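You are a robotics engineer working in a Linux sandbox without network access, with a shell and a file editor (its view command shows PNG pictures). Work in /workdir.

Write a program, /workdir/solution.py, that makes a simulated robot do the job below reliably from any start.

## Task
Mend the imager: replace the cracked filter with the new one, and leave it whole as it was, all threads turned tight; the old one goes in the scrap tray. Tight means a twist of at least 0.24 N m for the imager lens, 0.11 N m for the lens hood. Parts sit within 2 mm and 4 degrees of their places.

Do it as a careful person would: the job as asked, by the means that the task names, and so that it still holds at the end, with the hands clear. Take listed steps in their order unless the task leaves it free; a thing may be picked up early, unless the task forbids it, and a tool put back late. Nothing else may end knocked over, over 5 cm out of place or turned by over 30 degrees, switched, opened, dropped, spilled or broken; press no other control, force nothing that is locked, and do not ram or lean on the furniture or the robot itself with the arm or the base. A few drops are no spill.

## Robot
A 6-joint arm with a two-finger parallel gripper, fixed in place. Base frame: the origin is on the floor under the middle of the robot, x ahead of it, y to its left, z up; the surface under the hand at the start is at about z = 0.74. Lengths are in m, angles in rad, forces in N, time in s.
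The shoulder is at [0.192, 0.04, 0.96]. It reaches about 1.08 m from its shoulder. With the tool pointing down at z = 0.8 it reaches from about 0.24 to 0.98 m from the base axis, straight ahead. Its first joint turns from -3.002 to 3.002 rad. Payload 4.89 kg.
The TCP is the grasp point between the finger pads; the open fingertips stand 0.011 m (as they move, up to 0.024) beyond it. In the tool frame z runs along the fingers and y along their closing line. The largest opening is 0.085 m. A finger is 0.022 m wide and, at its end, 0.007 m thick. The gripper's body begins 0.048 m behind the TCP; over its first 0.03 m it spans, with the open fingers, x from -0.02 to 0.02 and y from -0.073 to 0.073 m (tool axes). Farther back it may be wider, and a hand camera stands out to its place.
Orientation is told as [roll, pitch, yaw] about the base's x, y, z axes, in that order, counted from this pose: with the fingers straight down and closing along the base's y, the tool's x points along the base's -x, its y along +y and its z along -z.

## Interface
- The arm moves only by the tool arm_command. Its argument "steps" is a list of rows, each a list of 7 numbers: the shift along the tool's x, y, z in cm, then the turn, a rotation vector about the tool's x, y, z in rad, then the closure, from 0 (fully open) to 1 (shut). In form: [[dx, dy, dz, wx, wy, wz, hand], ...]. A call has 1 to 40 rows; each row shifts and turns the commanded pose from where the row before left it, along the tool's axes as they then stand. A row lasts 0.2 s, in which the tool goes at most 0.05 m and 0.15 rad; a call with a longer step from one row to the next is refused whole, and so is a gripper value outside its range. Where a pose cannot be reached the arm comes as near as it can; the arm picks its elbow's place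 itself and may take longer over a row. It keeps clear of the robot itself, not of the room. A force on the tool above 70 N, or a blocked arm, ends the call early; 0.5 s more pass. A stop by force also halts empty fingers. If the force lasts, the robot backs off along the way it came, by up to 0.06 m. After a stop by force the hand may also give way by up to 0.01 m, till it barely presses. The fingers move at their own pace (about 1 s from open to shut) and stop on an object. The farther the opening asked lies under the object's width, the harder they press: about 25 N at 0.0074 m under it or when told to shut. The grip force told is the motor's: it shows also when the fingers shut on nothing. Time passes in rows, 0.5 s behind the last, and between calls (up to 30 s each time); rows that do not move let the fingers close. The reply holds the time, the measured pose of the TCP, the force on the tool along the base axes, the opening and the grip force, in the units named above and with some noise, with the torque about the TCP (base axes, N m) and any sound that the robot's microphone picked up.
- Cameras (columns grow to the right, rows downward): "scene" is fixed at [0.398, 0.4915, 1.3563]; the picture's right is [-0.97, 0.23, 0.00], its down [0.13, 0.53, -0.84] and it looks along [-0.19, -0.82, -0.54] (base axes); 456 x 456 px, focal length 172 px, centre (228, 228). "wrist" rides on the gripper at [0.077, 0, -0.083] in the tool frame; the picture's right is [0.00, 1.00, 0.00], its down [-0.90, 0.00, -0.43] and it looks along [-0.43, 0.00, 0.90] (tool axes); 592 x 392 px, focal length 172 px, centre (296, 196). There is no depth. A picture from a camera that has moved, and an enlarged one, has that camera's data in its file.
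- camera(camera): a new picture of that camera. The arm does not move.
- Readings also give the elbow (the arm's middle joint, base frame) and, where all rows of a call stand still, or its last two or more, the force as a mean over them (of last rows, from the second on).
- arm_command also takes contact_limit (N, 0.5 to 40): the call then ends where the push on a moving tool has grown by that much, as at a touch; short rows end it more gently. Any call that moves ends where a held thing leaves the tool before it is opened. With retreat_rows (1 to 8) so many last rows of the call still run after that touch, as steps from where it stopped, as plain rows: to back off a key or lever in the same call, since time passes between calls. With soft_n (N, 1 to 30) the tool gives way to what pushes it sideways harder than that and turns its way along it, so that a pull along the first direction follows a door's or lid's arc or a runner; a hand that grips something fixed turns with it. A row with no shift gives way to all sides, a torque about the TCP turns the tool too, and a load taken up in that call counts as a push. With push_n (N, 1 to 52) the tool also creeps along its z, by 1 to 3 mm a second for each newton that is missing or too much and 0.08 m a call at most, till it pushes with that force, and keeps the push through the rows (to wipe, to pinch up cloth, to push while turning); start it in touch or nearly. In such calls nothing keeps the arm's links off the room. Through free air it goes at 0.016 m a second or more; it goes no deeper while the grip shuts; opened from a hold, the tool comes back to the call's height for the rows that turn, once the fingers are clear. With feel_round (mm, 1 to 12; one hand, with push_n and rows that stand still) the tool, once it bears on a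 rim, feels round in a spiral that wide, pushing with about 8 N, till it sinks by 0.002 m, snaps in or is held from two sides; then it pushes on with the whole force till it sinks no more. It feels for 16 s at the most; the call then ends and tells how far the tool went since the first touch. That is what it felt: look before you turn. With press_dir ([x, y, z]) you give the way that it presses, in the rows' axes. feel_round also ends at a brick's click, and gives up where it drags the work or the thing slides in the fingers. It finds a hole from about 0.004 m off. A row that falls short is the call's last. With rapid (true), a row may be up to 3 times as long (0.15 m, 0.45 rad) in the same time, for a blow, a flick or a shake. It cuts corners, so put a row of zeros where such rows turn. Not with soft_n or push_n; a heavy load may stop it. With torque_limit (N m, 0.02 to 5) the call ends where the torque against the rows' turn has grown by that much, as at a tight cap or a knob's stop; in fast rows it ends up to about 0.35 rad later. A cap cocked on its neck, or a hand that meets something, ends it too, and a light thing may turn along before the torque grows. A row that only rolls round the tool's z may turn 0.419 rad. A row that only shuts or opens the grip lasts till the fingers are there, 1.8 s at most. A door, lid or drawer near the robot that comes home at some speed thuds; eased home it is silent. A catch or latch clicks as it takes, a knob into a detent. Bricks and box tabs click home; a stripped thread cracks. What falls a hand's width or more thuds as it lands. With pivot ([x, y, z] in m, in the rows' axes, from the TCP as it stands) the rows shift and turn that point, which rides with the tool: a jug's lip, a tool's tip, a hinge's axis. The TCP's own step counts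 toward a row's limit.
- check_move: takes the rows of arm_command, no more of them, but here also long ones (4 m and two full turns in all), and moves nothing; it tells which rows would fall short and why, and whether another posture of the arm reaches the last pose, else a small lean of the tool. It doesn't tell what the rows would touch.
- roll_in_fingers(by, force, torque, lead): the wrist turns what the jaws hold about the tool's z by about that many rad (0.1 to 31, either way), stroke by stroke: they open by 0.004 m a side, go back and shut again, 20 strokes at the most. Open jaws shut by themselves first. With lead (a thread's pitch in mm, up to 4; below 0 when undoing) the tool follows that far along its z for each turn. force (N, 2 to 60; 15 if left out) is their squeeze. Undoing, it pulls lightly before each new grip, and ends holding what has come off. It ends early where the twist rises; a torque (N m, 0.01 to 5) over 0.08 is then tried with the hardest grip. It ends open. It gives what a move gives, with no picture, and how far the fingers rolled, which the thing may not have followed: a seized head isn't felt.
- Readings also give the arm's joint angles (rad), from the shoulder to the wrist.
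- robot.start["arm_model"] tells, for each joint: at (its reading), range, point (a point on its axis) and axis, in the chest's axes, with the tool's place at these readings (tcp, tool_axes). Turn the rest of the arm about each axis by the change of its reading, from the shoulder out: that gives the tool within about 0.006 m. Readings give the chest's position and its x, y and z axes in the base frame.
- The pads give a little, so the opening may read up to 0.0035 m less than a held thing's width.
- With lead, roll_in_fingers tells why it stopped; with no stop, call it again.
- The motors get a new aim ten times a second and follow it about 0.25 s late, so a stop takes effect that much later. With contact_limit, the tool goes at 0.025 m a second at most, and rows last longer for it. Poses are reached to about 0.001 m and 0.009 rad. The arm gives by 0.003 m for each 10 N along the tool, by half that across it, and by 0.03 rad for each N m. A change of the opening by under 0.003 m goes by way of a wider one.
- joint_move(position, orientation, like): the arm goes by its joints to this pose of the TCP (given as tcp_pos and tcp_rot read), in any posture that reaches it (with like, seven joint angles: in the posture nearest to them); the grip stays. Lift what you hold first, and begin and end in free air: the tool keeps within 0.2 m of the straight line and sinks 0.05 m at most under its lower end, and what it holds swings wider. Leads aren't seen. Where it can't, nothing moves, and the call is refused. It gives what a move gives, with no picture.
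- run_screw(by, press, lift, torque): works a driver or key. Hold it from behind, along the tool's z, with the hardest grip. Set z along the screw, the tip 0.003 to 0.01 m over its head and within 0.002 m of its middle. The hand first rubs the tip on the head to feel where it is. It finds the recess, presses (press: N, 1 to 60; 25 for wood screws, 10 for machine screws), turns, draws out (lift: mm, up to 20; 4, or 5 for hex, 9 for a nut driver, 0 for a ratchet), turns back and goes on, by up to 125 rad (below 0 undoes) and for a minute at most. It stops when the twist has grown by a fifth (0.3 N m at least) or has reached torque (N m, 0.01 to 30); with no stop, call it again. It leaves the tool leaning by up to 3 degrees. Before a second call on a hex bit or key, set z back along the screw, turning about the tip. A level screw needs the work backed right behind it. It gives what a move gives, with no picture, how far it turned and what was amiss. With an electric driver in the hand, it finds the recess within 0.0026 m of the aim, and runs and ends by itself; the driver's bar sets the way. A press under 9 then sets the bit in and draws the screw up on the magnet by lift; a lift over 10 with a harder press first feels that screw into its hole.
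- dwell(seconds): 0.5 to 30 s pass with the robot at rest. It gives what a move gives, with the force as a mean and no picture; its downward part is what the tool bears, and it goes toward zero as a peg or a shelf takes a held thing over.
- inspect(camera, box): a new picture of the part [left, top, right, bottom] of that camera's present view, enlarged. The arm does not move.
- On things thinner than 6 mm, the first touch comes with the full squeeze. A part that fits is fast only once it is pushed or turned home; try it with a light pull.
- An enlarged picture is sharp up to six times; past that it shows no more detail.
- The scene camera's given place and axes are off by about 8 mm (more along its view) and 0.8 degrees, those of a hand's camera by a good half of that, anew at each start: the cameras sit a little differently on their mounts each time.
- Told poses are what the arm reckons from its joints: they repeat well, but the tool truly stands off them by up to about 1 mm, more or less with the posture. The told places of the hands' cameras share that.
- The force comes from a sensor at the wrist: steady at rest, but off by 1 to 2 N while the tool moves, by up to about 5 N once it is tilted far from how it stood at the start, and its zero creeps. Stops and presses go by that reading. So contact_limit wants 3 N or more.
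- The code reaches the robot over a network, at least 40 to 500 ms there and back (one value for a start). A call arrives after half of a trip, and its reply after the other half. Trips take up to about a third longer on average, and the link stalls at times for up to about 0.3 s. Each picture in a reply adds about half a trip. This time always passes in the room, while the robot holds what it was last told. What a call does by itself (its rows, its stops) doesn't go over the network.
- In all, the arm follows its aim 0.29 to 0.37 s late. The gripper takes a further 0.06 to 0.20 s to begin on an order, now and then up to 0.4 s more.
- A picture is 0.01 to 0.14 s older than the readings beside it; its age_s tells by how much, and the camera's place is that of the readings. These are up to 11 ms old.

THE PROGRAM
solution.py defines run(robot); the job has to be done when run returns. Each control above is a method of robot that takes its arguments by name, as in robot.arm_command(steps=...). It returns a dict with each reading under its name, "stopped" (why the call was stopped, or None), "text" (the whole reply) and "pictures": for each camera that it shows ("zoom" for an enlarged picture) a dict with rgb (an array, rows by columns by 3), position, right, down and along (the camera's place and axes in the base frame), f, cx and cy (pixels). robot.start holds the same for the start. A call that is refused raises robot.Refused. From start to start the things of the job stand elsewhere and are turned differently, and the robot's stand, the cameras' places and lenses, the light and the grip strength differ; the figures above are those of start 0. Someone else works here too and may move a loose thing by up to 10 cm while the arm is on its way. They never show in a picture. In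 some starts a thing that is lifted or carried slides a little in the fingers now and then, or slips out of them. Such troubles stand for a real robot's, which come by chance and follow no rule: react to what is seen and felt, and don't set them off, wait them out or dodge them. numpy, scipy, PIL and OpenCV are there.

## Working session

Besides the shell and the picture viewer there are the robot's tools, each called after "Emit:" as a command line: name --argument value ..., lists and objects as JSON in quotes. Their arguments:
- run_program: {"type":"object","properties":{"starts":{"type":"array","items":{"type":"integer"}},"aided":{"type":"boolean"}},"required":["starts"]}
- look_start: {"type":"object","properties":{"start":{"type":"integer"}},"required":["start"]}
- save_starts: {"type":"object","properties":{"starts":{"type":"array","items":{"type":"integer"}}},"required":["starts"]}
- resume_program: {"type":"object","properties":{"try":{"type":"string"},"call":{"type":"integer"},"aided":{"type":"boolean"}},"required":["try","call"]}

Start 0 reads:
t: 0.0
tcp_pos: [0.3184, -0.3883, 1.0646]
tcp_rot: [0.002, 0.0, 0.0]
contact_force: [0.0, 0.0, 0.0]
wrist_torque: [0.0, 0.0, 0.0]
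gripper_width: 0.0851
grasp_force: 0.0
joint angles: [-1.276, -0.087, 0.0, 1.855, 1.766, 1.571, -1.274]
elbow: [0.056, 0.038, 1.3831]
chest position: [-0.0, 0.0001, 0.9601]
chest axes: [[1.0, 0.0, 0.0], [0.0, 1.0, 0.0], [0.0, 0.0, 1.0]]
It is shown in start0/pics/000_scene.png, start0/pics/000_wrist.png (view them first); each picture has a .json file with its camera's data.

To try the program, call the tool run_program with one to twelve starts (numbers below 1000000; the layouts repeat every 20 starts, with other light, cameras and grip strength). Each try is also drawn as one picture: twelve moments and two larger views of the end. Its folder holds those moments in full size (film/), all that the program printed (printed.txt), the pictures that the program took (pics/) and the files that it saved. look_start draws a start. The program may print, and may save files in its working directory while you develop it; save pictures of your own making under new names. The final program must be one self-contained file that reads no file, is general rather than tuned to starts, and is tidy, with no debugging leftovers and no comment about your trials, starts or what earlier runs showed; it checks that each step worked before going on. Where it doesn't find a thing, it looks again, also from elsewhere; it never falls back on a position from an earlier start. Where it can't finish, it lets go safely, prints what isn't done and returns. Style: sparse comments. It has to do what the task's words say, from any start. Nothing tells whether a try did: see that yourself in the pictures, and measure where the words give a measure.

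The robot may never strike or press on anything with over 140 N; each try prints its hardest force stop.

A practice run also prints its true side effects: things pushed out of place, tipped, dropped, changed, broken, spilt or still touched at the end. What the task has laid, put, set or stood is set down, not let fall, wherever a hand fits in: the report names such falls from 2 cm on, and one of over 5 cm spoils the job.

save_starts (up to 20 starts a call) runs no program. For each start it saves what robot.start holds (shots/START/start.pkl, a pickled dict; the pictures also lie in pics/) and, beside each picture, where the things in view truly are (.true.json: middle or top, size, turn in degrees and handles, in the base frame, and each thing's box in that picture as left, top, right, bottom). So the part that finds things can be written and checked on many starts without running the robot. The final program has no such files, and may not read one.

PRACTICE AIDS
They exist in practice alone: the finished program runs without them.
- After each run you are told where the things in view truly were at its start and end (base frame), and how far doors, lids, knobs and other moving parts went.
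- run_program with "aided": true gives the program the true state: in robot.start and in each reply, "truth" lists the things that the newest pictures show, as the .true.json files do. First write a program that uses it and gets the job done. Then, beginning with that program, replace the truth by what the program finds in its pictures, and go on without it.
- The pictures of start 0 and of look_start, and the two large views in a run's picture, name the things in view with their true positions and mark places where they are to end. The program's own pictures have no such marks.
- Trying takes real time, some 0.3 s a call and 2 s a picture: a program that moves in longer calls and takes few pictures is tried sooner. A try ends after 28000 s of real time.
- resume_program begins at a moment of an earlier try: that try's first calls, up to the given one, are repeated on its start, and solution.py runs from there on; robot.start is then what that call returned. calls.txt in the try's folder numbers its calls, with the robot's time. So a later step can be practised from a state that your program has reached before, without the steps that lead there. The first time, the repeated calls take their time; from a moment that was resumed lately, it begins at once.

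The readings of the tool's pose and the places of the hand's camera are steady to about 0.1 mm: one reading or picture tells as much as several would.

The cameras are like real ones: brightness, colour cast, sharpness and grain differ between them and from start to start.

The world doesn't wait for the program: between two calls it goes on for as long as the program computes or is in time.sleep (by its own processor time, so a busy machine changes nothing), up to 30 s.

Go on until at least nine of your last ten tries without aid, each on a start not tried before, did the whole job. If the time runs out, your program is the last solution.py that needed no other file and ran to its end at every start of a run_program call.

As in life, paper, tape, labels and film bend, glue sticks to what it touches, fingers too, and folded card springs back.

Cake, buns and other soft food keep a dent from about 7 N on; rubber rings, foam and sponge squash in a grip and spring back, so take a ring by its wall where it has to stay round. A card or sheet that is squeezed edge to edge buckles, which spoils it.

```bash
cd /workdir; ls -laR . | head -50; cat start0/pics/*.json
```

```text
.:
total 16
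drwxr-xr-x  4 agent agent 4096 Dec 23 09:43 .
drwxr-xr-x 22 root  root  4096 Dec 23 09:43 ..
drwxr-xr-x  2 agent agent 4096 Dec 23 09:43 pics
drwxr-xr-x  3 agent agent 4096 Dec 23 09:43 start0

./pics:
total 8
drwxr-xr-x 2 agent agent 4096 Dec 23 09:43 .
drwxr-xr-x 4 agent agent 4096 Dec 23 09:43 ..

./start0:
total 12
drwxr-xr-x 3 agent agent 4096 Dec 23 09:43 .
drwxr-xr-x 4 agent agent 4096 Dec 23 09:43 ..
drwxr-xr-x 2 agent agent 4096 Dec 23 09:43 pics

./start0/pics:
total 568
drwxr-xr-x 2 agent agent   4096 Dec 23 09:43 .
drwxr-xr-x 3 agent agent   4096 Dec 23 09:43 ..
-rw-r--r-- 1 agent agent    196 Jan  1  1970 000_scene.json
-rw-r--r-- 1 agent agent 293127 Jan  1  1970 000_scene.png
-rw-r--r-- 1 agent agent    194 Jan  1  1970 000_wrist.json
-rw-r--r-- 1 agent agent 268948 Jan  1  1970 000_wrist.png
{"position": [0.398, 0.4915, 1.3563], "right": [-0.973, 0.2309, 0.0], "down": [0.1257, 0.5298, -0.8388], "along": [-0.1937, -0.8161, -0.5445], "f": 171.5, "cx": 228.0, "cy": 228.0, "age_s": 0.111}{"position": [0.242, -0.3884, 1.1485], "right": [0.0011, 1.0, 0.003], "down": [0.9036, -0.0022, 0.4283], "along": [0.4283, 0.0023, -0.9036], "f": 172.4, "cx": 296.0, "cy": 196.0, "age_s": 0.097}
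```

View /workdir/start0/pics/000_scene.png

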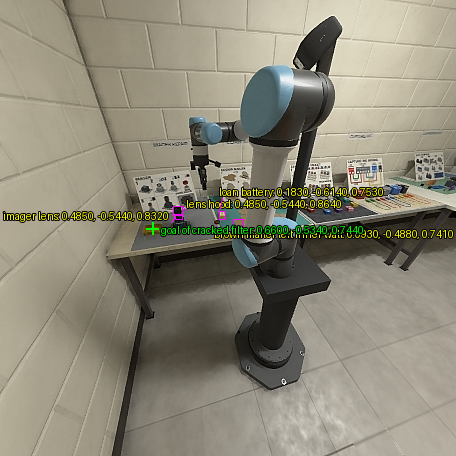

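View /workdir/start0/pics/000_wrist.png

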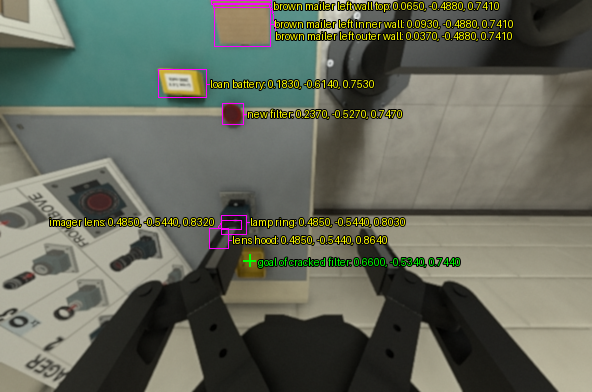

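Emit:
save_starts --starts '[0,1,2,3,4,5,6,7,8,9,10,11,12,13,14,15,16,17,18,19]'

```text
shots/0: start.pkl, pics/000_scene.true.json, pics/000_wrist.true.json
shots/1: start.pkl, pics/000_scene.true.json, pics/000_wrist.true.json
shots/2: start.pkl, pics/000_scene.true.json, pics/000_wrist.true.json
shots/3: start.pkl, pics/000_scene.true.json, pics/000_wrist.true.json
shots/4: start.pkl, pics/000_scene.true.json, pics/000_wrist.true.json
shots/5: start.pkl, pics/000_scene.true.json, pics/000_wrist.true.json
shots/6: start.pkl, pics/000_scene.true.json, pics/000_wrist.true.json
shots/7: start.pkl, pics/000_scene.true.json, pics/000_wrist.true.json
shots/8: start.pkl, pics/000_scene.true.json, pics/000_wrist.true.json
shots/9: start.pkl, pics/000_scene.true.json, pics/000_wrist.true.json
shots/10: start.pkl, pics/000_scene.true.json, pics/000_wrist.true.json
shots/11: start.pkl, pics/000_scene.true.json, pics/000_wrist.true.json
shots/12: start.pkl, pics/000_scene.true.json, pics/000_wrist.true.json
shots/13: start.pkl, pics/000_scene.true.json, pics/000_wrist.true.json
shots/14: start.pkl, pics/000_scene.true.json, pics/000_wrist.true.json
shots/15: start.pkl, pics/000_scene.true.json, pics/000_wrist.true.json
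shots/16: start.pkl, pics/000_scene.true.json, pics/000_wrist.true.json
shots/17: start.pkl, pics/000_scene.true.json, pics/000_wrist.true.json
shots/18: start.pkl, pics/000_scene.true.json, pics/000_wrist.true.json
shots/19: start.pkl, pics/000_scene.true.json, pics/000_wrist.true.json
```

```bash
cd /workdir; ls -R shots | head -40; nproc; free -g; python3 -c "import cv2, scipy, numpy; print(cv2.__version__, scipy.__version__, numpy.__version__)"; pip list 2>/dev/null
```

```text
shots:
0
1
10
11
12
13
14
15
16
17
18
19
2
3
4
5
6
7
8
9

shots/0:
pics
start.pkl

shots/0/pics:
000_scene.json
000_scene.png
000_scene.true.json
000_wrist.json
000_wrist.png
000_wrist.true.json

shots/1:
pics
start.pkl

shots/1/pics:
000_scene.json
2
               total        used        free      shared  buff/cache   available
Mem:               3           0           3           0           0           3
Swap:              0           0           0
4.12.0 1.16.1 2.3.5
```

```bash
cd /workdir; cat shots/0/pics/000_scene.true.json; echo; cat shots/0/pics/000_wrist.true.json; echo; python3 -c "
import pickle
d=pickle.load(open('shots/0/start.pkl','rb'))
for k,v in d.items():
    if k=='pictures':
        for c,p in v.items(): print(c,{a:(b.shape if hasattr(b,'shape') else b) for a,b in p.items()})
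    else: print(k,v)
"
```

```text
{"time_s": 0.0, "things": [{"name": "new filter", "centre": [0.237, -0.527, 0.747], "size": [0.04, 0.04, 0.014], "yaw": 93.0, "tilt": 0, "foot_top_z": [0.74, 0.754]}, {"name": "lamp ring", "centre": [0.485, -0.544, 0.803], "size": [0.058, 0.058, 0.01], "yaw": 180.0, "tilt": 0, "foot_top_z": [0.798, 0.808]}, {"name": "imager lens", "centre": [0.485, -0.544, 0.832], "size": [0.041, 0.041, 0.056], "yaw": 180.0, "tilt": 0, "foot_top_z": [0.804, 0.86], "box": [175, 214, 182, 219]}, {"name": "lens hood", "centre": [0.485, -0.544, 0.864], "size": [0.05, 0.05, 0.036], "yaw": 180.0, "tilt": 0, "foot_top_z": [0.846, 0.882], "box": [173, 206, 182, 215]}, {"name": "scrap tray inside", "top": [0.66, -0.534, 0.744], "size": [0.1, 0.08], "yaw": 0.0}, {"name": "brown mailer left inner wall", "centre": [0.093, -0.488, 0.741], "handles": [[0.111, -0.488, 0.741]], "moves": "turns", "axis": [0.0, -1.0, 0.0], "pivot": [0.068, -0.488, 0.741], "now": 0.0, "shut_open": [90.0, 0.0], "box": [233, 219, 243, 227]}, {"name": "loan battery", "centre": [0.183, -0.614, 0.753], "size": [0.07, 0.04, 0.026], "yaw": -92.0, "tilt": 0, "foot_top_z": [0.74, 0.766], "box": [219, 211, 225, 219]}, {"name": "brown mailer left wall top", "centre": [0.065, -0.488, 0.741], "moves": "turns", "axis": [0.0, -1.0, 0.0], "pivot": [0.063, -0.488, 0.741], "now": -0.0, "shut_open": [90.0, 0.0]}, {"name": "brown mailer left outer wall", "centre": [0.037, -0.488, 0.741], "moves": "turns", "axis": [0.0, -1.0, 0.0], "pivot": [0.011, -0.488, 0.741], "now": -0.0, "shut_open": [90.0, 0.0]}]}
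{"time_s": 0.0, "things": [{"name": "new filter", "centre": [0.237, -0.527, 0.747], "size": [0.04, 0.04, 0.014], "yaw": 93.0, "tilt": 0, "foot_top_z": [0.74, 0.754], "box": [222, 103, 243, 124]}, {"name": "lamp ring", "centre": [0.485, -0.544, 0.803], "size": [0.058, 0.058, 0.01], "yaw": 180.0, "tilt": 0, "foot_top_z": [0.798, 0.808], "box": [221, 215, 246, 234]}, {"name": "imager lens", "centre": [0.485, -0.544, 0.832], "size": [0.041, 0.041, 0.056], "yaw": 180.0, "tilt": 0, "foot_top_z": [0.804, 0.86], "box": [221, 220, 241, 229]}, {"name": "lens hood", "centre": [0.485, -0.544, 0.864], "size": [0.05, 0.05, 0.036], "yaw": 180.0, "tilt": 0, "foot_top_z": [0.846, 0.882], "box": [209, 228, 228, 248]}, {"name": "scrap tray inside", "top": [0.66, -0.534, 0.744], "size": [0.1, 0.08], "yaw": 0.0}, {"name": "brown mailer left inner wall", "centre": [0.093, -0.488, 0.741], "handles": [[0.111, -0.488, 0.741]], "moves": "turns", "axis": [0.0, -1.0, 0.0], "pivot": [0.068, -0.488, 0.741], "now": 0.0, "shut_open": [90.0, 0.0], "box": [214, 7, 270, 46]}, {"name": "loan battery", "centre": [0.183, -0.614, 0.753], "size": [0.07, 0.04, 0.026], "yaw": -92.0, "tilt": 0, "foot_top_z": [0.74, 0.766], "box": [158, 69, 206, 97]}, {"name": "brown mailer left wall top", "centre": [0.065, -0.488, 0.741], "moves": "turns", "axis": [0.0, -1.0, 0.0], "pivot": [0.063, -0.488, 0.741], "now": -0.0, "shut_open": [90.0, 0.0], "box": [213, 3, 269, 7]}, {"name": "brown mailer left outer wall", "centre": [0.037, -0.488, 0.741], "moves": "turns", "axis": [0.0, -1.0, 0.0], "pivot": [0.011, -0.488, 0.741], "now": -0.0, "shut_open": [90.0, 0.0], "box": [211, 0, 271, 4]}]}
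stopped None
text t: 0.0
tcp_pos: [0.3184, -0.3883, 1.0646]
tcp_rot: [0.002, 0.0, 0.0]
contact_force: [0.0, 0.0, 0.0]
wrist_torque: [0.0, 0.0, 0.0]
gripper_width: 0.0851
grasp_force: 0.0
joint angles: [-1.276, -0.087, 0.0, 1.855, 1.766, 1.571, -1.274]
elbow: [0.056, 0.038, 1.3831]
chest position: [-0.0, 0.0001, 0.9601]
chest axes: [[1.0, 0.0, 0.0], [0.0, 1.0, 0.0], [0.0, 0.0, 1.0]]
t 0.0
tcp_pos [0.3184, -0.3883, 1.0646]
tcp_rot [0.002, 0.0, 0.0]
contact_force [0.0, 0.0, 0.0]
wrist_torque [0.0, 0.0, 0.0]
gripper_width 0.0851
grasp_force 0.0
joint angles [-1.276, -0.087, 0.0, 1.855, 1.766, 1.571, -1.274]
elbow [0.056, 0.038, 1.3831]
chest position [-0.0, 0.0001, 0.9601]
chest axes [[1.0, 0.0, 0.0], [0.0, 1.0, 0.0], [0.0, 0.0, 1.0]]
scene {'position': (3,), 'right': (3,), 'down': (3,), 'along': (3,), 'f': 171.5, 'cx': 228.0, 'cy': 228.0, 'age_s': 0.111, 'rgb': (456, 456, 3)}
wrist {'position': (3,), 'right': (3,), 'down': (3,), 'along': (3,), 'f': 172.4, 'cx': 296.0, 'cy': 196.0, 'age_s': 0.097, 'rgb': (392, 592, 3)}
arm_model {'at': [-1.27496, -0.08796, 0.0, 1.85546, 1.76627, 1.57115, -1.27496], 'range': [[-2.96706, 2.96706], [-1.65806, 1.95477], [0.0, 0.0], [0.03491, 2.86234], [-1.15192, 4.76475], [-2.96706, 2.96706], [-3.05433, 3.05433]], 'point': [[0.06, 0.0, 0.0], [0.192, 0.0402, 0.0], [0.192, 0.0402, 0.0], [0.0558, 0.0378, 0.4234], [0.1679, -0.33, 0.3468], [0.2894, -0.2929, 0.3468], [0.3184, -0.3885, 0.2467]], 'axis': [[0.0, 0.0, 1.0], [0.9566, 0.2915, 0.0], [0.0, 0.0, 0.0], [0.9566, 0.2915, 0.0], [-0.9566, -0.2915, 0.0], [-0.2915, 0.9566, 0.0011], [-0.0007, 0.001, -1.0]], 'slides': [False, False, False, False, False, False, False], 'tcp': [0.3183, -0.3884, 0.1046], 'tool_axes': [[-1.0, 0.0001, 0.0007], [0.0001, 1.0, 0.001], [-0.0007, 0.001, -1.0]]}
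```

```bash
cd /workdir; python3 -c "
import pickle,json,numpy as np,cv2
ims=[];sc=[]
for s in range(20):
    d=pickle.load(open(f'shots/{s}/start.pkl','rb'))
    print(s,d['tcp_pos'],d['tcp_rot'],d['pictures']['wrist']['f'],d['pictures']['scene']['position'])
    im=d['pictures']['wrist']['rgb'][:,:,::-1].copy()
    cv2.putText(im,str(s),(5,25),0,0.9,(0,0,255),2)
    ims.append(im)
    im=d['pictures']['scene']['rgb'][:,:,::-1].copy()
    cv2.putText(im,str(s),(5,25),0,0.9,(0,0,255),2)
    sc.append(im)
import os
os.makedirs('v',exist_ok=True)
cv2.imwrite('v/w0.png',np.vstack([np.hstack(ims[i*3:i*3+3]) for i in range(3)]))
cv2.imwrite('v/w1.png',np.vstack([np.hstack((ims+[ims[0]*0])[9+i*3:9+i*3+3]) for i in range(4)]))
cv2.imwrite('v/s0.png',np.vstack([np.hstack(sc[i*4:i*4+4]) for i in range(3)]))
"
```

```text
0 [0.3184, -0.3883, 1.0646] [0.002, 0.0, 0.0] 172.4 [0.398  0.4915 1.3563]
1 [0.5229, 0.2019, 1.0572] [0.0, 0.0, 0.0] 172.4 [ 0.3976 -0.4941  1.5136]
2 [0.3338, 0.2962, 1.0466] [0.0, 0.0, 0.0] 172.4 [0.056  0.6472 1.3539]
3 [0.5398, 0.2529, 1.0874] [0.0, 0.0, 0.0] 172.4 [0.4019 0.6464 1.5123]
4 [0.3254, 0.3496, 1.1097] [0.0, 0.0, 0.0] 172.4 [0.0566 0.6473 1.3543]
5 [0.1972, 0.4213, 1.0813] [0.0, 0.0, 0.0] 172.4 [ 0.0506 -0.6406  1.5174]
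6 [-0.1103, 0.5079, 1.0916] [0.0, 0.0, 0.0] 172.4 [0.2178 0.6492 1.5118]
7 [0.0384, 0.5589, 1.102] [0.0, 0.0, 0.0] 172.4 [ 0.0532 -0.6402  1.3602]
8 [0.3606, 0.3974, 1.1408] [0.0, 0.0, 0.0] 172.4 [ 0.0492 -0.6406  1.3575]
9 [0.4007, 0.4557, 1.0805] [0.0, -0.002, 0.002] 172.4 [ 0.0487 -0.6412  1.3565]
10 [0.2656, -0.5865, 1.09] [0.002, 0.0, 0.0] 172.4 [0.4028 0.4916 1.5163]
11 [0.5358, 0.1627, 1.0599] [0.003, 0.002, 0.002] 172.4 [ 0.3995 -0.6408  1.357 ]
12 [0.3147, 0.5191, 1.0618] [0.0, 0.0, -0.002] 172.4 [0.0579 0.6513 1.3553]
13 [0.1467, 0.4792, 1.04] [0.0, 0.0, 0.0] 172.4 [0.398  0.6498 1.5117]
14 [0.4241, 0.2841, 1.1322] [0.0, 0.0, 0.0] 172.4 [0.056  0.6484 1.5136]
15 [0.4661, 0.3217, 1.1116] [0.0, 0.0, 0.0] 172.4 [0.0566 0.4988 1.5139]
16 [0.4213, 0.4333, 1.1139] [0.0, 0.0, 0.002] 172.4 [ 0.0484 -0.49    1.3592]
17 [0.2785, 0.4282, 1.1287] [0.0, 0.0, -0.002] 172.4 [ 0.0542 -0.6426  1.5158]
18 [0.4165, 0.3489, 1.0544] [-0.001, 0.0, 0.0] 172.4 [0.0556 0.6484 1.5133]
19 [0.2364, 0.5991, 1.0633] [0.0, 0.0, 0.0] 172.4 [ 0.4022 -0.4923  1.5153]
```

View /workdir/v/w0.png

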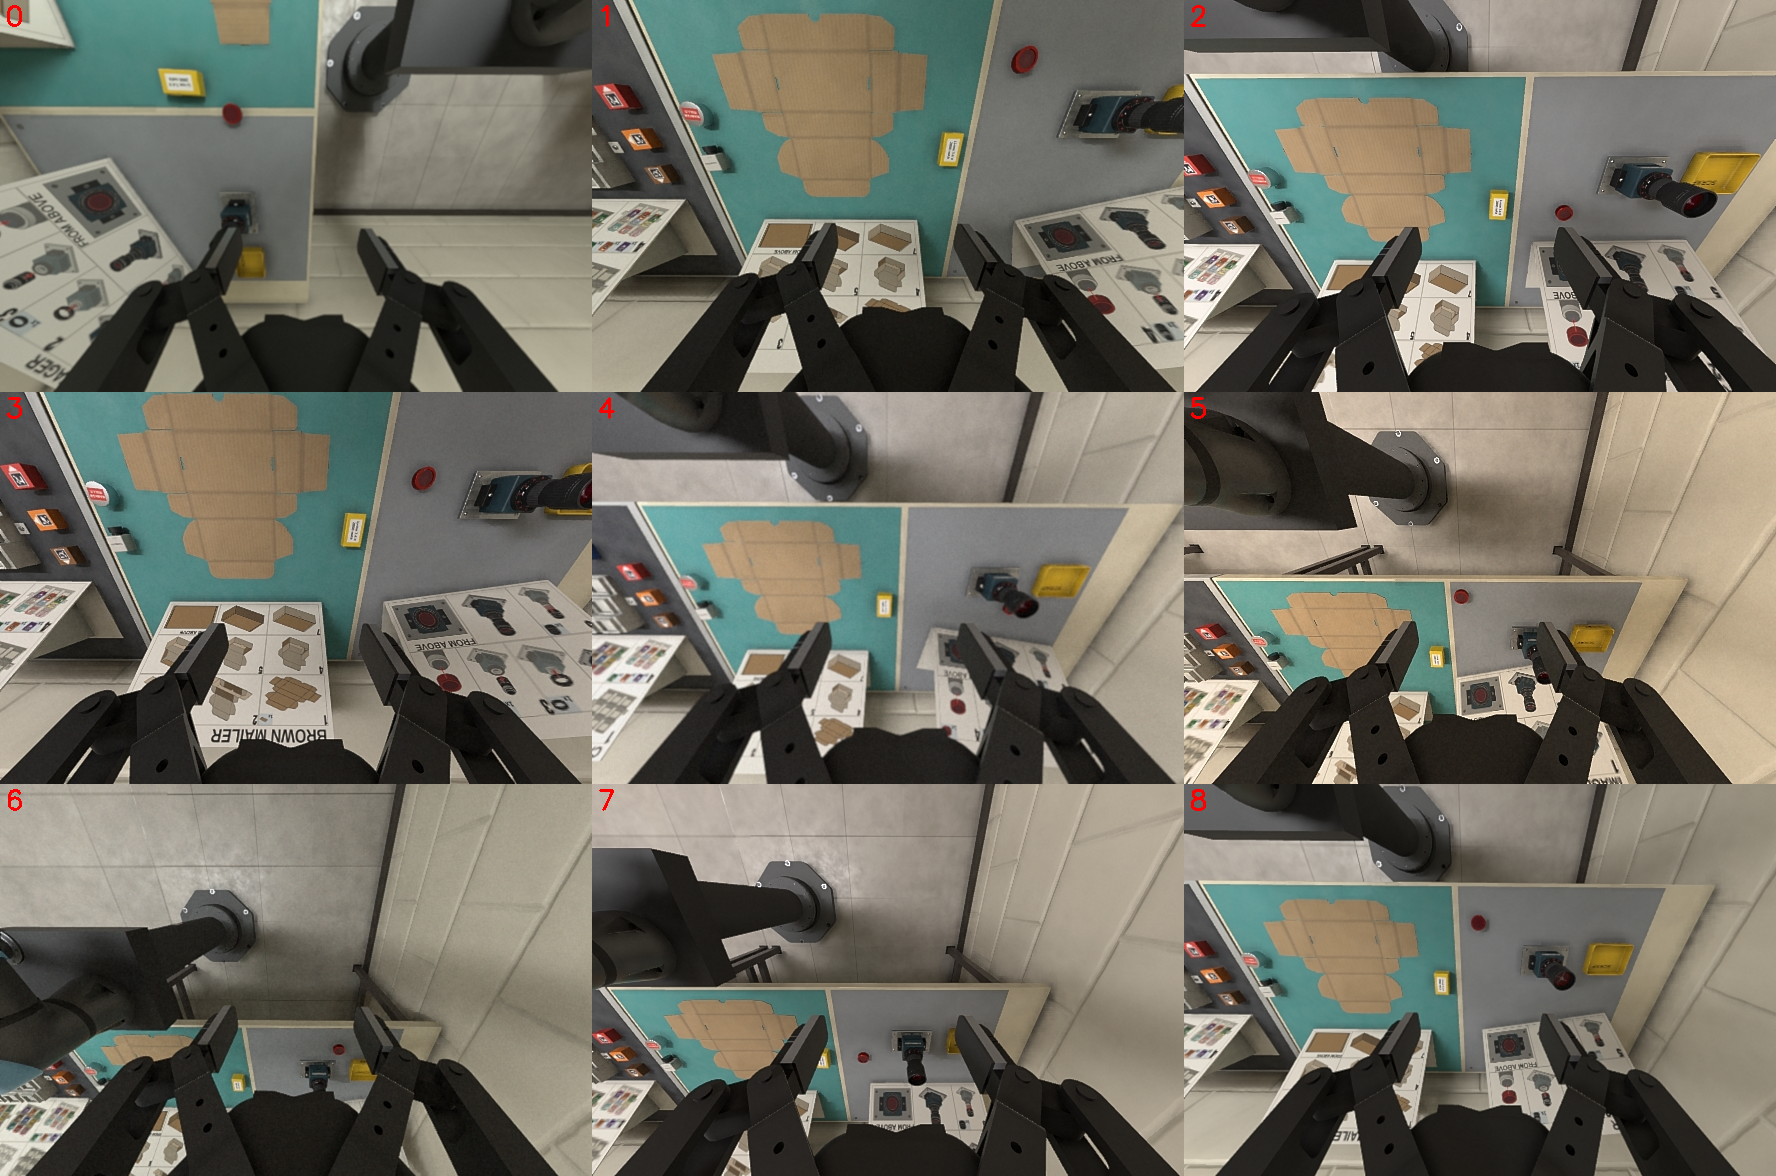

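View /workdir/v/w1.png

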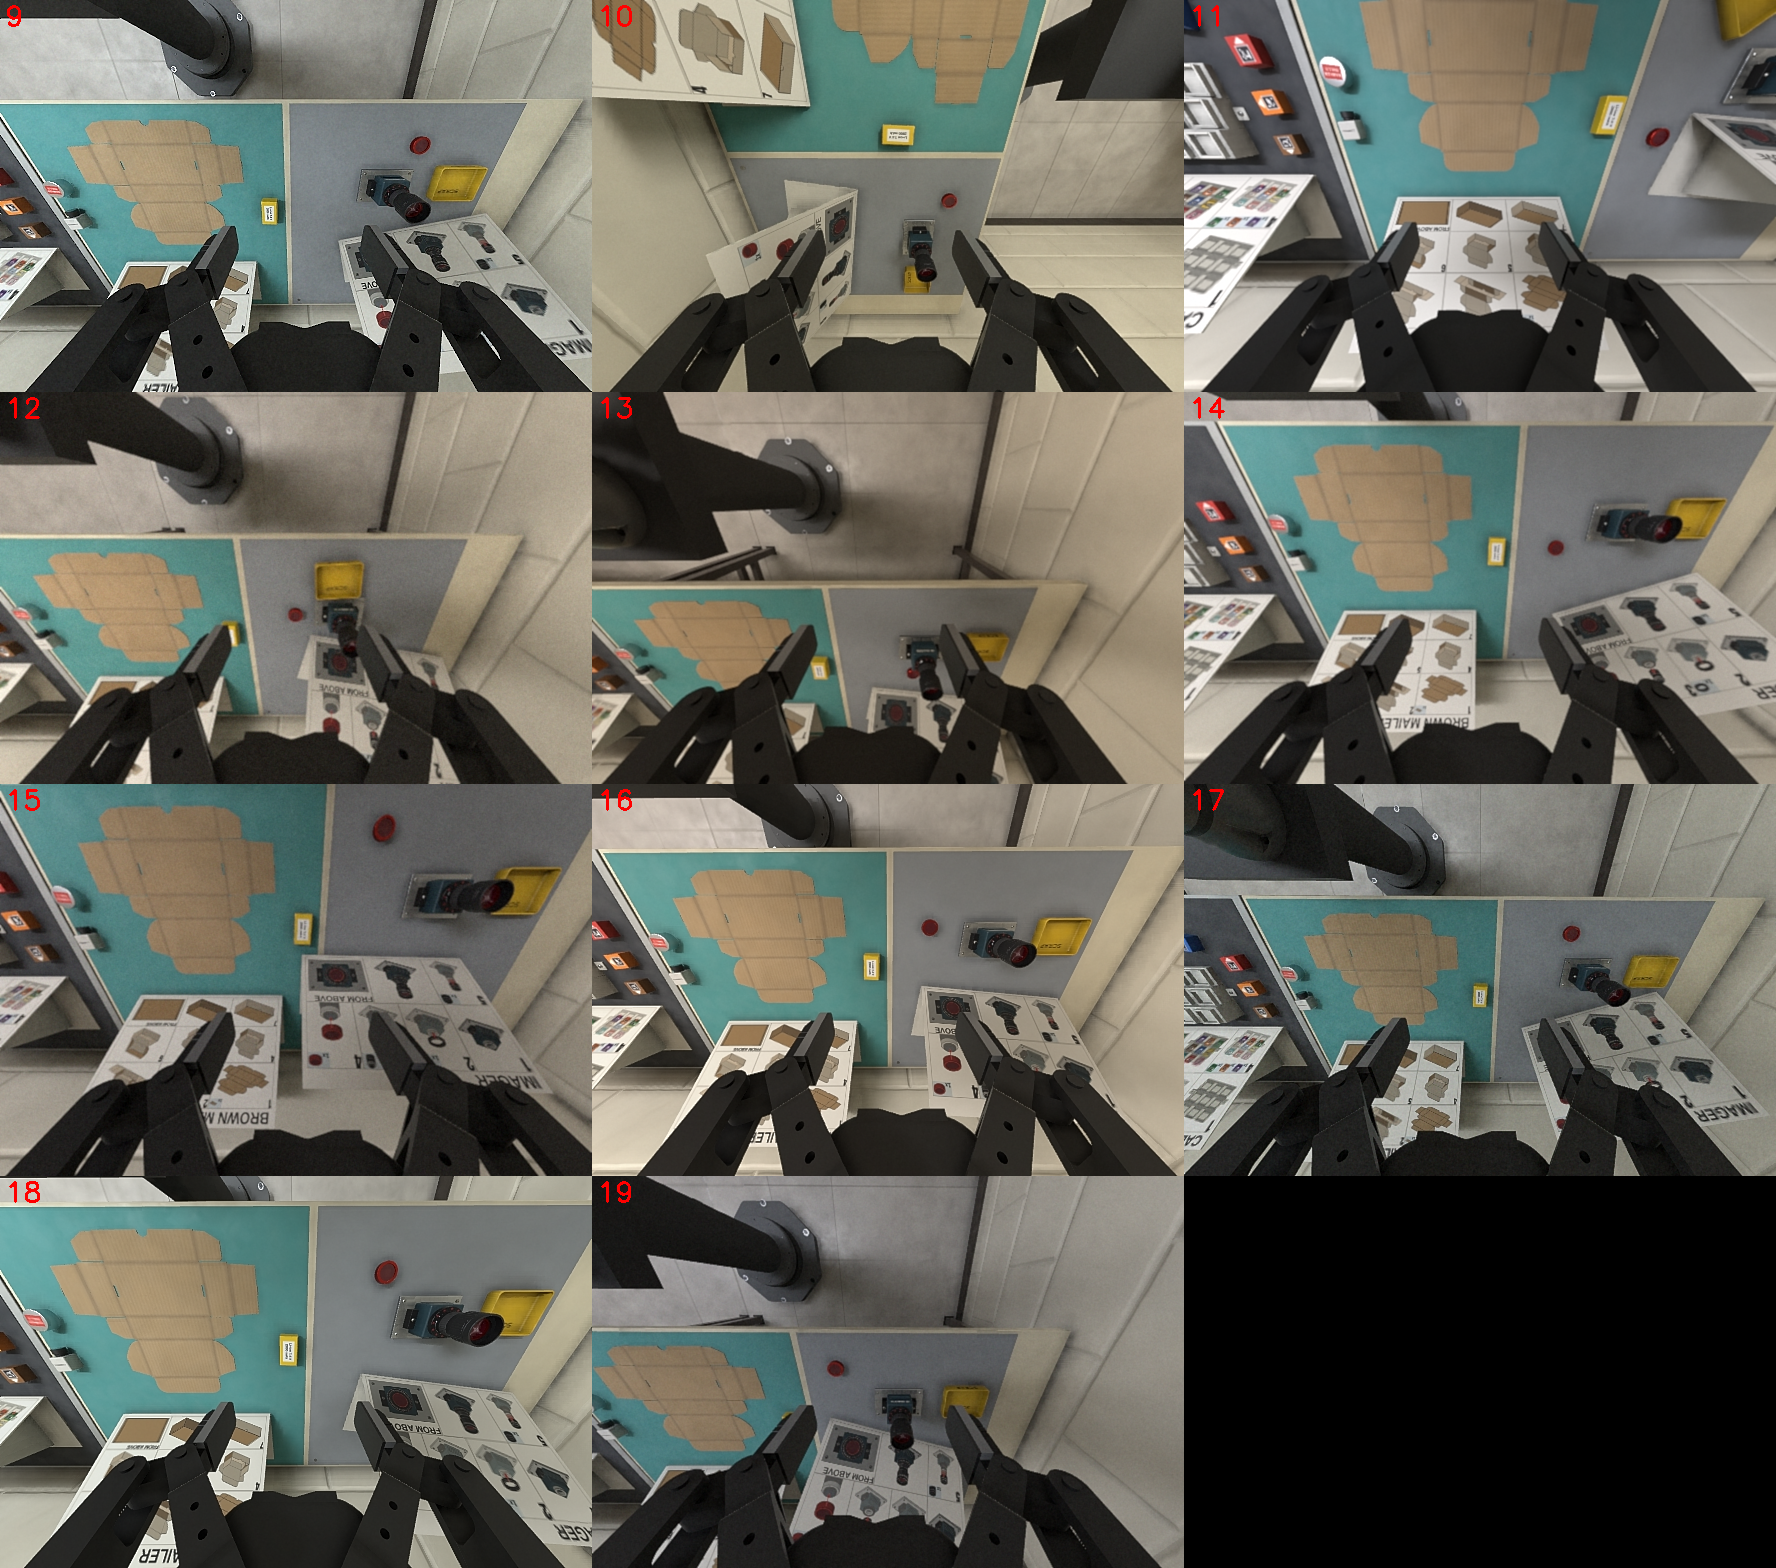

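View /workdir/v/s0.png

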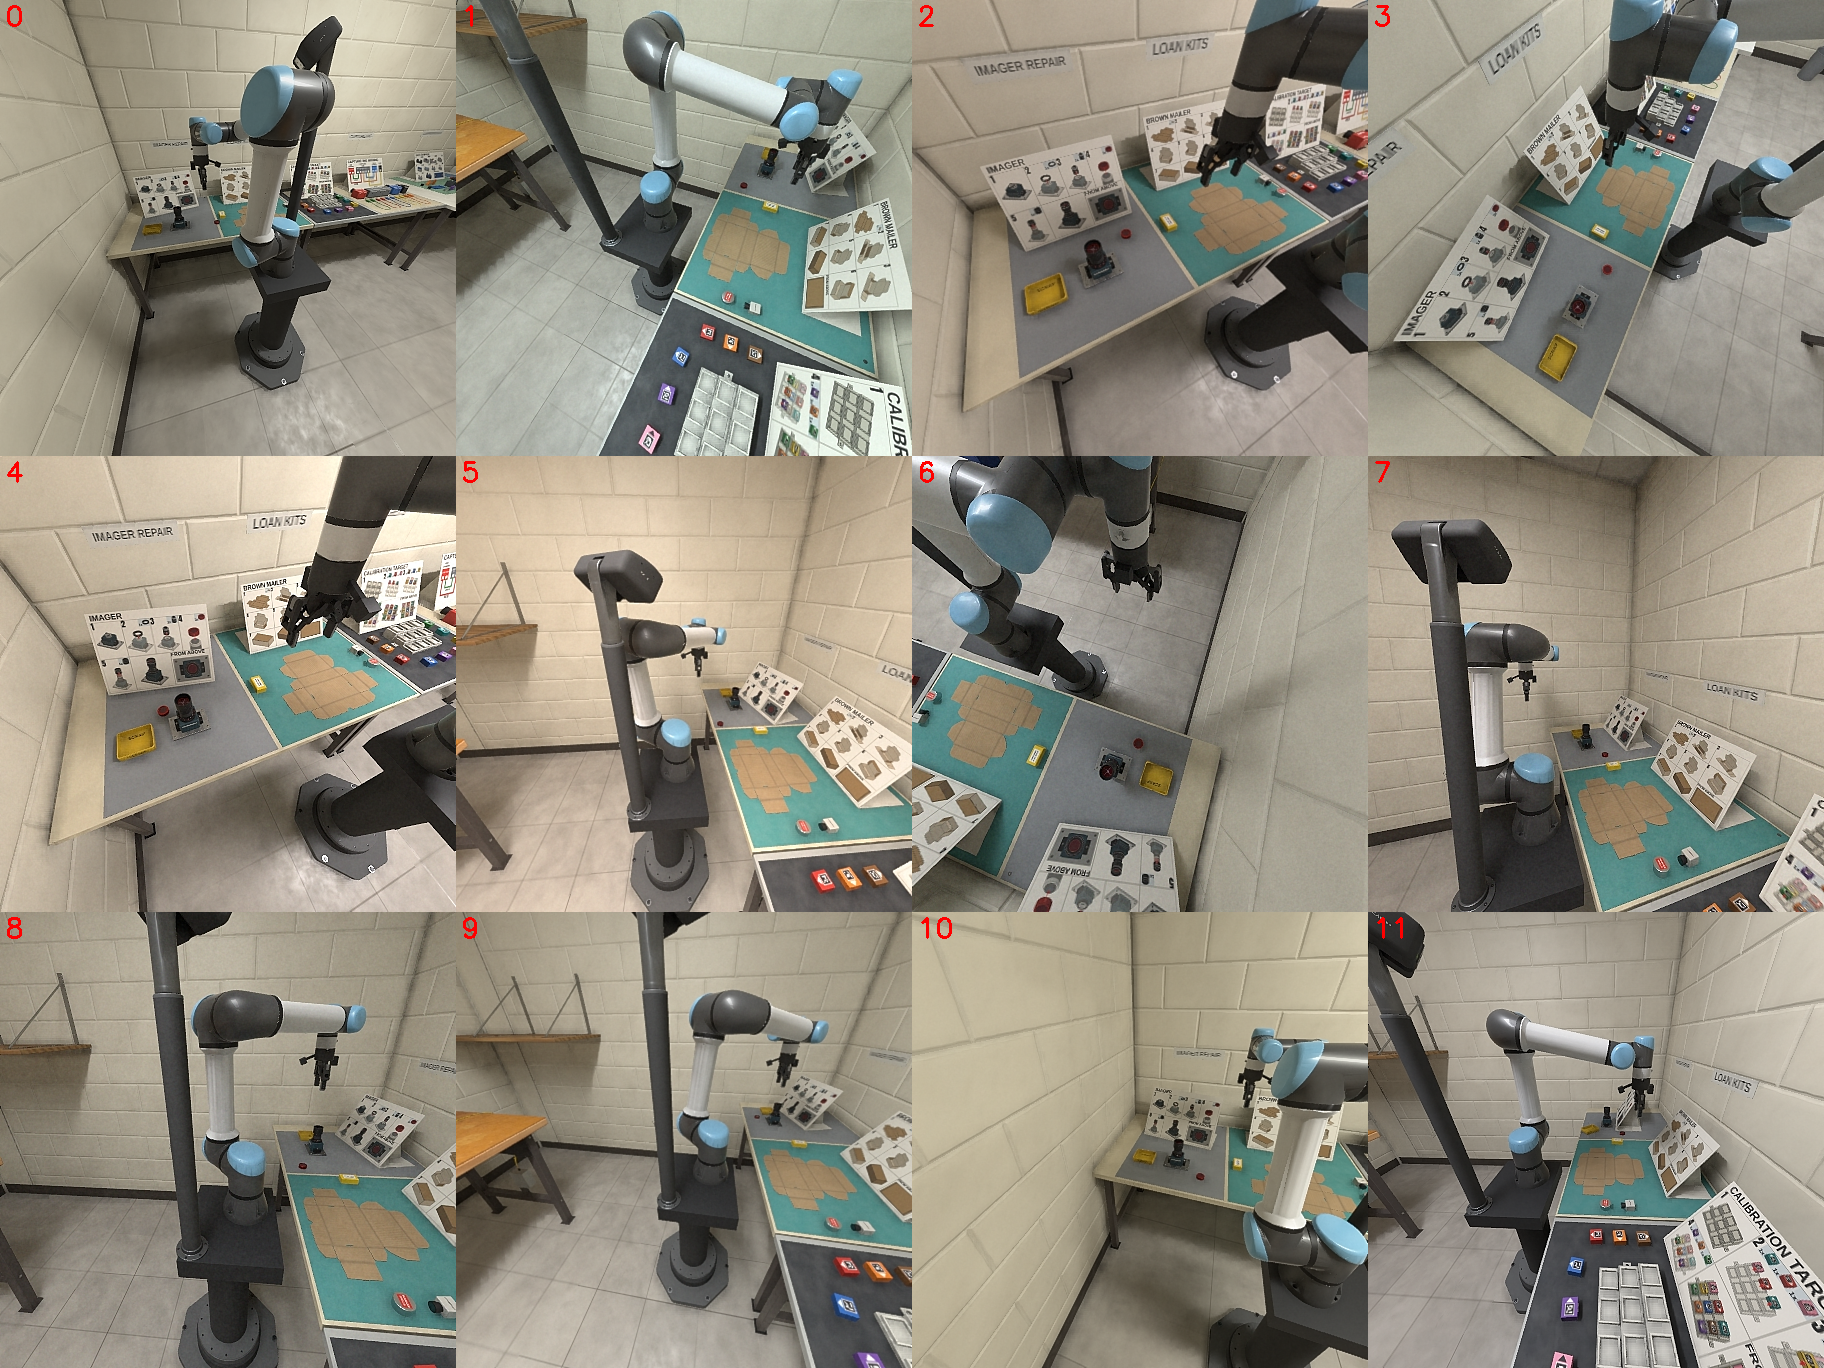

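```bash
cd /workdir; python3 -c "
import json,pickle
for s in range(20):
    d=pickle.load(open(f'shots/{s}/start.pkl','rb'))
    print('---',s,d['tcp_pos'])
    seen={}
    for c in ('scene','wrist'):
        for t in json.load(open(f'shots/{s}/pics/000_{c}.true.json'))['things']:
            seen[t['name']]=t
    for n,t in seen.items():
        if 'mailer' in n: continue
        print('  ',n,t.get('centre',t.get('top')),t.get('size'),t.get('yaw'))
"
```

```text
--- 0 [0.3184, -0.3883, 1.0646]
   new filter [0.237, -0.527, 0.747] [0.04, 0.04, 0.014] 93.0
   lamp ring [0.485, -0.544, 0.803] [0.058, 0.058, 0.01] 180.0
   imager lens [0.485, -0.544, 0.832] [0.041, 0.041, 0.056] 180.0
   lens hood [0.485, -0.544, 0.864] [0.05, 0.05, 0.036] 180.0
   scrap tray inside [0.66, -0.534, 0.744] [0.1, 0.08] 0.0
   loan battery [0.183, -0.614, 0.753] [0.07, 0.04, 0.026] -92.0
--- 1 [0.5229, 0.2019, 1.0572]
   new filter [0.351, 0.449, 0.747] [0.04, 0.04, 0.014] -72.0
   lamp ring [0.444, 0.635, 0.803] [0.058, 0.058, 0.01] -90.0
   imager lens [0.444, 0.635, 0.832] [0.041, 0.041, 0.056] -90.0
   lens hood [0.444, 0.635, 0.864] [0.05, 0.05, 0.036] -90.0
   loan battery [0.514, 0.333, 0.753] [0.07, 0.04, 0.026] -2.0
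   leaflet [0.803, 0.065, 0.873] [0.42, 0.193, 0.265] -90.0
--- 2 [0.3338, 0.2962, 1.0466]
   new filter [0.49, 0.501, 0.747] [0.04, 0.04, 0.014] -60.0
   lamp ring [0.394, 0.635, 0.803] [0.058, 0.058, 0.01] -90.0
   imager lens [0.394, 0.635, 0.832] [0.041, 0.041, 0.056] -90.0
   lens hood [0.394, 0.635, 0.864] [0.05, 0.05, 0.036] -90.0
   cracked filter [0.394, 0.635, 0.861] [0.04, 0.04, 0.014] -90.0
   scrap tray inside [0.384, 0.81, 0.744] [0.1, 0.08] 90.0
   loan battery [0.464, 0.333, 0.753] [0.07, 0.04, 0.026] -2.0
--- 3 [0.5398, 0.2529, 1.0874]
   new filter [0.413, 0.515, 0.747] [0.04, 0.04, 0.014] -130.0
   lamp ring [0.444, 0.685, 0.803] [0.058, 0.058, 0.01] -90.0
   imager lens [0.444, 0.685, 0.832] [0.041, 0.041, 0.056] -90.0
   lens hood [0.444, 0.685, 0.864] [0.05, 0.05, 0.036] -90.0
   cracked filter [0.444, 0.685, 0.861] [0.04, 0.04, 0.014] -90.0
   scrap tray inside [0.434, 0.86, 0.744] [0.1, 0.08] 90.0
   loan battery [0.514, 0.383, 0.753] [0.07, 0.04, 0.026] -2.0
   leaflet [0.803, 0.115, 0.873] [0.42, 0.193, 0.265] -90.0
--- 4 [0.3254, 0.3496, 1.1097]
   new filter [0.527, 0.711, 0.747] [0.04, 0.04, 0.014] 173.0
   lamp ring [0.444, 0.635, 0.803] [0.058, 0.058, 0.01] -90.0
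   imager lens [0.444, 0.635, 0.832] [0.041, 0.041, 0.056] -90.0
   lens hood [0.444, 0.635, 0.864] [0.05, 0.05, 0.036] -90.0
   cracked filter [0.444, 0.635, 0.861] [0.04, 0.04, 0.014] -90.0
   scrap tray inside [0.434, 0.81, 0.744] [0.1, 0.08] 90.0
   loan battery [0.514, 0.333, 0.753] [0.07, 0.04, 0.026] -2.0
--- 5 [0.1972, 0.4213, 1.0813]
   new filter [0.343, 0.37, 0.747] [0.04, 0.04, 0.014] -79.0
   lamp ring [0.494, 0.585, 0.803] [0.058, 0.058, 0.01] -90.0
   imager lens [0.494, 0.585, 0.832] [0.041, 0.041, 0.056] -90.0
   lens hood [0.494, 0.585, 0.864] [0.05, 0.05, 0.036] -90.0
   cracked filter [0.494, 0.585, 0.861] [0.04, 0.04, 0.014] -90.0
   scrap tray inside [0.484, 0.76, 0.744] [0.1, 0.08] 90.0
--- 6 [-0.1103, 0.5079, 1.0916]
   new filter [0.289, 0.654, 0.747] [0.04, 0.04, 0.014] -85.0
   lamp ring [0.394, 0.585, 0.803] [0.058, 0.058, 0.01] -90.0
   imager lens [0.394, 0.585, 0.832] [0.041, 0.041, 0.056] -90.0
   lens hood [0.394, 0.585, 0.864] [0.05, 0.05, 0.036] -90.0
   cracked filter [0.394, 0.585, 0.861] [0.04, 0.04, 0.014] -90.0
   scrap tray inside [0.384, 0.76, 0.744] [0.1, 0.08] 90.0
--- 7 [0.0384, 0.5589, 1.102]
   new filter [0.468, 0.471, 0.747] [0.04, 0.04, 0.014] -17.0
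   lamp ring [0.394, 0.635, 0.803] [0.058, 0.058, 0.01] -90.0
   imager lens [0.394, 0.635, 0.832] [0.041, 0.041, 0.056] -90.0
   lens hood [0.394, 0.635, 0.864] [0.05, 0.05, 0.036] -90.0
   cracked filter [0.394, 0.635, 0.861] [0.04, 0.04, 0.014] -90.0
   scrap tray inside [0.384, 0.81, 0.744] [0.1, 0.08] 90.0
--- 8 [0.3606, 0.3974, 1.1408]
   new filter [0.338, 0.392, 0.747] [0.04, 0.04, 0.014] -92.0
   lamp ring [0.444, 0.585, 0.803] [0.058, 0.058, 0.01] -90.0
   imager lens [0.444, 0.585, 0.832] [0.041, 0.041, 0.056] -90.0
   lens hood [0.444, 0.585, 0.864] [0.05, 0.05, 0.036] -90.0
   cracked filter [0.444, 0.585, 0.861] [0.04, 0.04, 0.014] -90.0
   scrap tray inside [0.434, 0.76, 0.744] [0.1, 0.08] 90.0
   loan battery [0.514, 0.283, 0.753] [0.07, 0.04, 0.026] -2.0
--- 9 [0.4007, 0.4557, 1.0805]
   new filter [0.39, 0.747, 0.747] [0.04, 0.04, 0.014] 91.0
   lamp ring [0.494, 0.685, 0.803] [0.058, 0.058, 0.01] -90.0
   imager lens [0.494, 0.685, 0.832] [0.041, 0.041, 0.056] -90.0
   lens hood [0.494, 0.685, 0.864] [0.05, 0.05, 0.036] -90.0
   cracked filter [0.494, 0.685, 0.861] [0.04, 0.04, 0.014] -90.0
   scrap tray inside [0.484, 0.86, 0.744] [0.1, 0.08] 90.0
   loan battery [0.564, 0.383, 0.753] [0.07, 0.04, 0.026] -2.0
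--- 10 [0.2656, -0.5865, 1.09]
   new filter [0.405, -0.418, 0.747] [0.04, 0.04, 0.014] 3.0
   lamp ring [0.535, -0.494, 0.803] [0.058, 0.058, 0.01] 180.0
   imager lens [0.535, -0.494, 0.832] [0.041, 0.041, 0.056] 180.0
   lens hood [0.535, -0.494, 0.864] [0.05, 0.05, 0.036] 180.0
   cracked filter [0.535, -0.494, 0.861] [0.04, 0.04, 0.014] 180.0
   scrap tray inside [0.71, -0.484, 0.744] [0.1, 0.08] 0.0
   loan battery [0.233, -0.564, 0.753] [0.07, 0.04, 0.026] -92.0
--- 11 [0.5358, 0.1627, 1.0599]
   new filter [0.507, 0.564, 0.747] [0.04, 0.04, 0.014] 108.0
   lens hood [0.394, 0.735, 0.864] [0.05, 0.05, 0.036] -90.0
   scrap tray inside [0.271, 0.614, 0.744] [0.1, 0.08] 39.0
   leaflet [0.753, 0.165, 0.873] [0.42, 0.193, 0.265] -90.0
--- 12 [0.3147, 0.5191, 1.0618]
   new filter [0.503, 0.517, 0.747] [0.04, 0.04, 0.014] 150.0
   lamp ring [0.494, 0.635, 0.803] [0.058, 0.058, 0.01] -90.0
   imager lens [0.494, 0.635, 0.832] [0.041, 0.041, 0.056] -90.0
   lens hood [0.494, 0.635, 0.864] [0.05, 0.05, 0.036] -90.0
   cracked filter [0.494, 0.635, 0.861] [0.04, 0.04, 0.014] -90.0
   scrap tray inside [0.398, 0.621, 0.744] [0.1, 0.08] 94.0
   scrap tray [0.398, 0.621, 0.753] [0.11, 0.09, 0.026] -86.0
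   loan battery [0.564, 0.333, 0.753] [0.07, 0.04, 0.026] -2.0
--- 13 [0.1467, 0.4792, 1.04]
   new filter [0.548, 0.566, 0.747] [0.04, 0.04, 0.014] -40.0
   lamp ring [0.444, 0.585, 0.803] [0.058, 0.058, 0.01] -90.0
   imager lens [0.444, 0.585, 0.832] [0.041, 0.041, 0.056] -90.0
   lens hood [0.444, 0.585, 0.864] [0.05, 0.05, 0.036] -90.0
   cracked filter [0.444, 0.585, 0.861] [0.04, 0.04, 0.014] -90.0
   scrap tray inside [0.434, 0.76, 0.744] [0.1, 0.08] 90.0
--- 14 [0.4241, 0.2841, 1.1322]
   new filter [0.457, 0.494, 0.747] [0.04, 0.04, 0.014] -180.0
   lamp ring [0.394, 0.635, 0.803] [0.058, 0.058, 0.01] -90.0
   imager lens [0.394, 0.635, 0.832] [0.041, 0.041, 0.056] -90.0
   lens hood [0.394, 0.635, 0.864] [0.05, 0.05, 0.036] -90.0
   cracked filter [0.394, 0.635, 0.861] [0.04, 0.04, 0.014] -90.0
   scrap tray inside [0.384, 0.81, 0.744] [0.1, 0.08] 90.0
   loan battery [0.464, 0.333, 0.753] [0.07, 0.04, 0.026] -2.0
--- 15 [0.4661, 0.3217, 1.1116]
   new filter [0.271, 0.491, 0.747] [0.04, 0.04, 0.014] -44.0
   lamp ring [0.394, 0.635, 0.803] [0.058, 0.058, 0.01] -90.0
   imager lens [0.394, 0.635, 0.832] [0.041, 0.041, 0.056] -90.0
   lens hood [0.394, 0.635, 0.864] [0.05, 0.05, 0.036] -90.0
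   cracked filter [0.394, 0.635, 0.861] [0.04, 0.04, 0.014] -90.0
   scrap tray inside [0.384, 0.81, 0.744] [0.1, 0.08] 90.0
   loan battery [0.464, 0.333, 0.753] [0.07, 0.04, 0.026] -2.0
   leaflet [0.632, 0.54, 0.873] [0.42, 0.193, 0.265] -91.0
--- 16 [0.4213, 0.4333, 1.1139]
   new filter [0.411, 0.533, 0.747] [0.04, 0.04, 0.014] -100.0
   lamp ring [0.444, 0.685, 0.803] [0.058, 0.058, 0.01] -90.0
   imager lens [0.444, 0.685, 0.832] [0.041, 0.041, 0.056] -90.0
   lens hood [0.444, 0.685, 0.864] [0.05, 0.05, 0.036] -90.0
   cracked filter [0.444, 0.685, 0.861] [0.04, 0.04, 0.014] -90.0
   scrap tray inside [0.434, 0.86, 0.744] [0.1, 0.08] 90.0
   loan battery [0.514, 0.383, 0.753] [0.07, 0.04, 0.026] -2.0
--- 17 [0.2785, 0.4282, 1.1287]
   new filter [0.281, 0.67, 0.747] [0.04, 0.04, 0.014] -130.0
   lamp ring [0.394, 0.735, 0.803] [0.058, 0.058, 0.01] -90.0
   imager lens [0.394, 0.735, 0.832] [0.041, 0.041, 0.056] -90.0
   lens hood [0.394, 0.735, 0.864] [0.05, 0.05, 0.036] -90.0
   cracked filter [0.394, 0.735, 0.861] [0.04, 0.04, 0.014] -90.0
   scrap tray inside [0.384, 0.91, 0.744] [0.1, 0.08] 90.0
   loan battery [0.464, 0.433, 0.753] [0.07, 0.04, 0.026] -2.0
--- 18 [0.4165, 0.3489, 1.0544]
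   new filter [0.306, 0.53, 0.747] [0.04, 0.04, 0.014] 93.0
   lamp ring [0.394, 0.635, 0.803] [0.058, 0.058, 0.01] -90.0
   imager lens [0.394, 0.635, 0.832] [0.041, 0.041, 0.056] -90.0
   lens hood [0.394, 0.635, 0.864] [0.05, 0.05, 0.036] -90.0
   cracked filter [0.394, 0.635, 0.861] [0.04, 0.04, 0.014] -90.0
   scrap tray inside [0.384, 0.81, 0.744] [0.1, 0.08] 90.0
   loan battery [0.464, 0.333, 0.753] [0.07, 0.04, 0.026] -2.0
--- 19 [0.2364, 0.5991, 1.0633]
   new filter [0.34, 0.475, 0.747] [0.04, 0.04, 0.014] -70.0
   lamp ring [0.444, 0.635, 0.803] [0.058, 0.058, 0.01] -90.0
   imager lens [0.444, 0.635, 0.832] [0.041, 0.041, 0.056] -90.0
   lens hood [0.444, 0.635, 0.864] [0.05, 0.05, 0.036] -90.0
   cracked filter [0.444, 0.635, 0.861] [0.04, 0.04, 0.014] -90.0
   scrap tray inside [0.434, 0.81, 0.744] [0.1, 0.08] 90.0
   scrap tray [0.434, 0.81, 0.753] [0.11, 0.09, 0.026] -90.0
```

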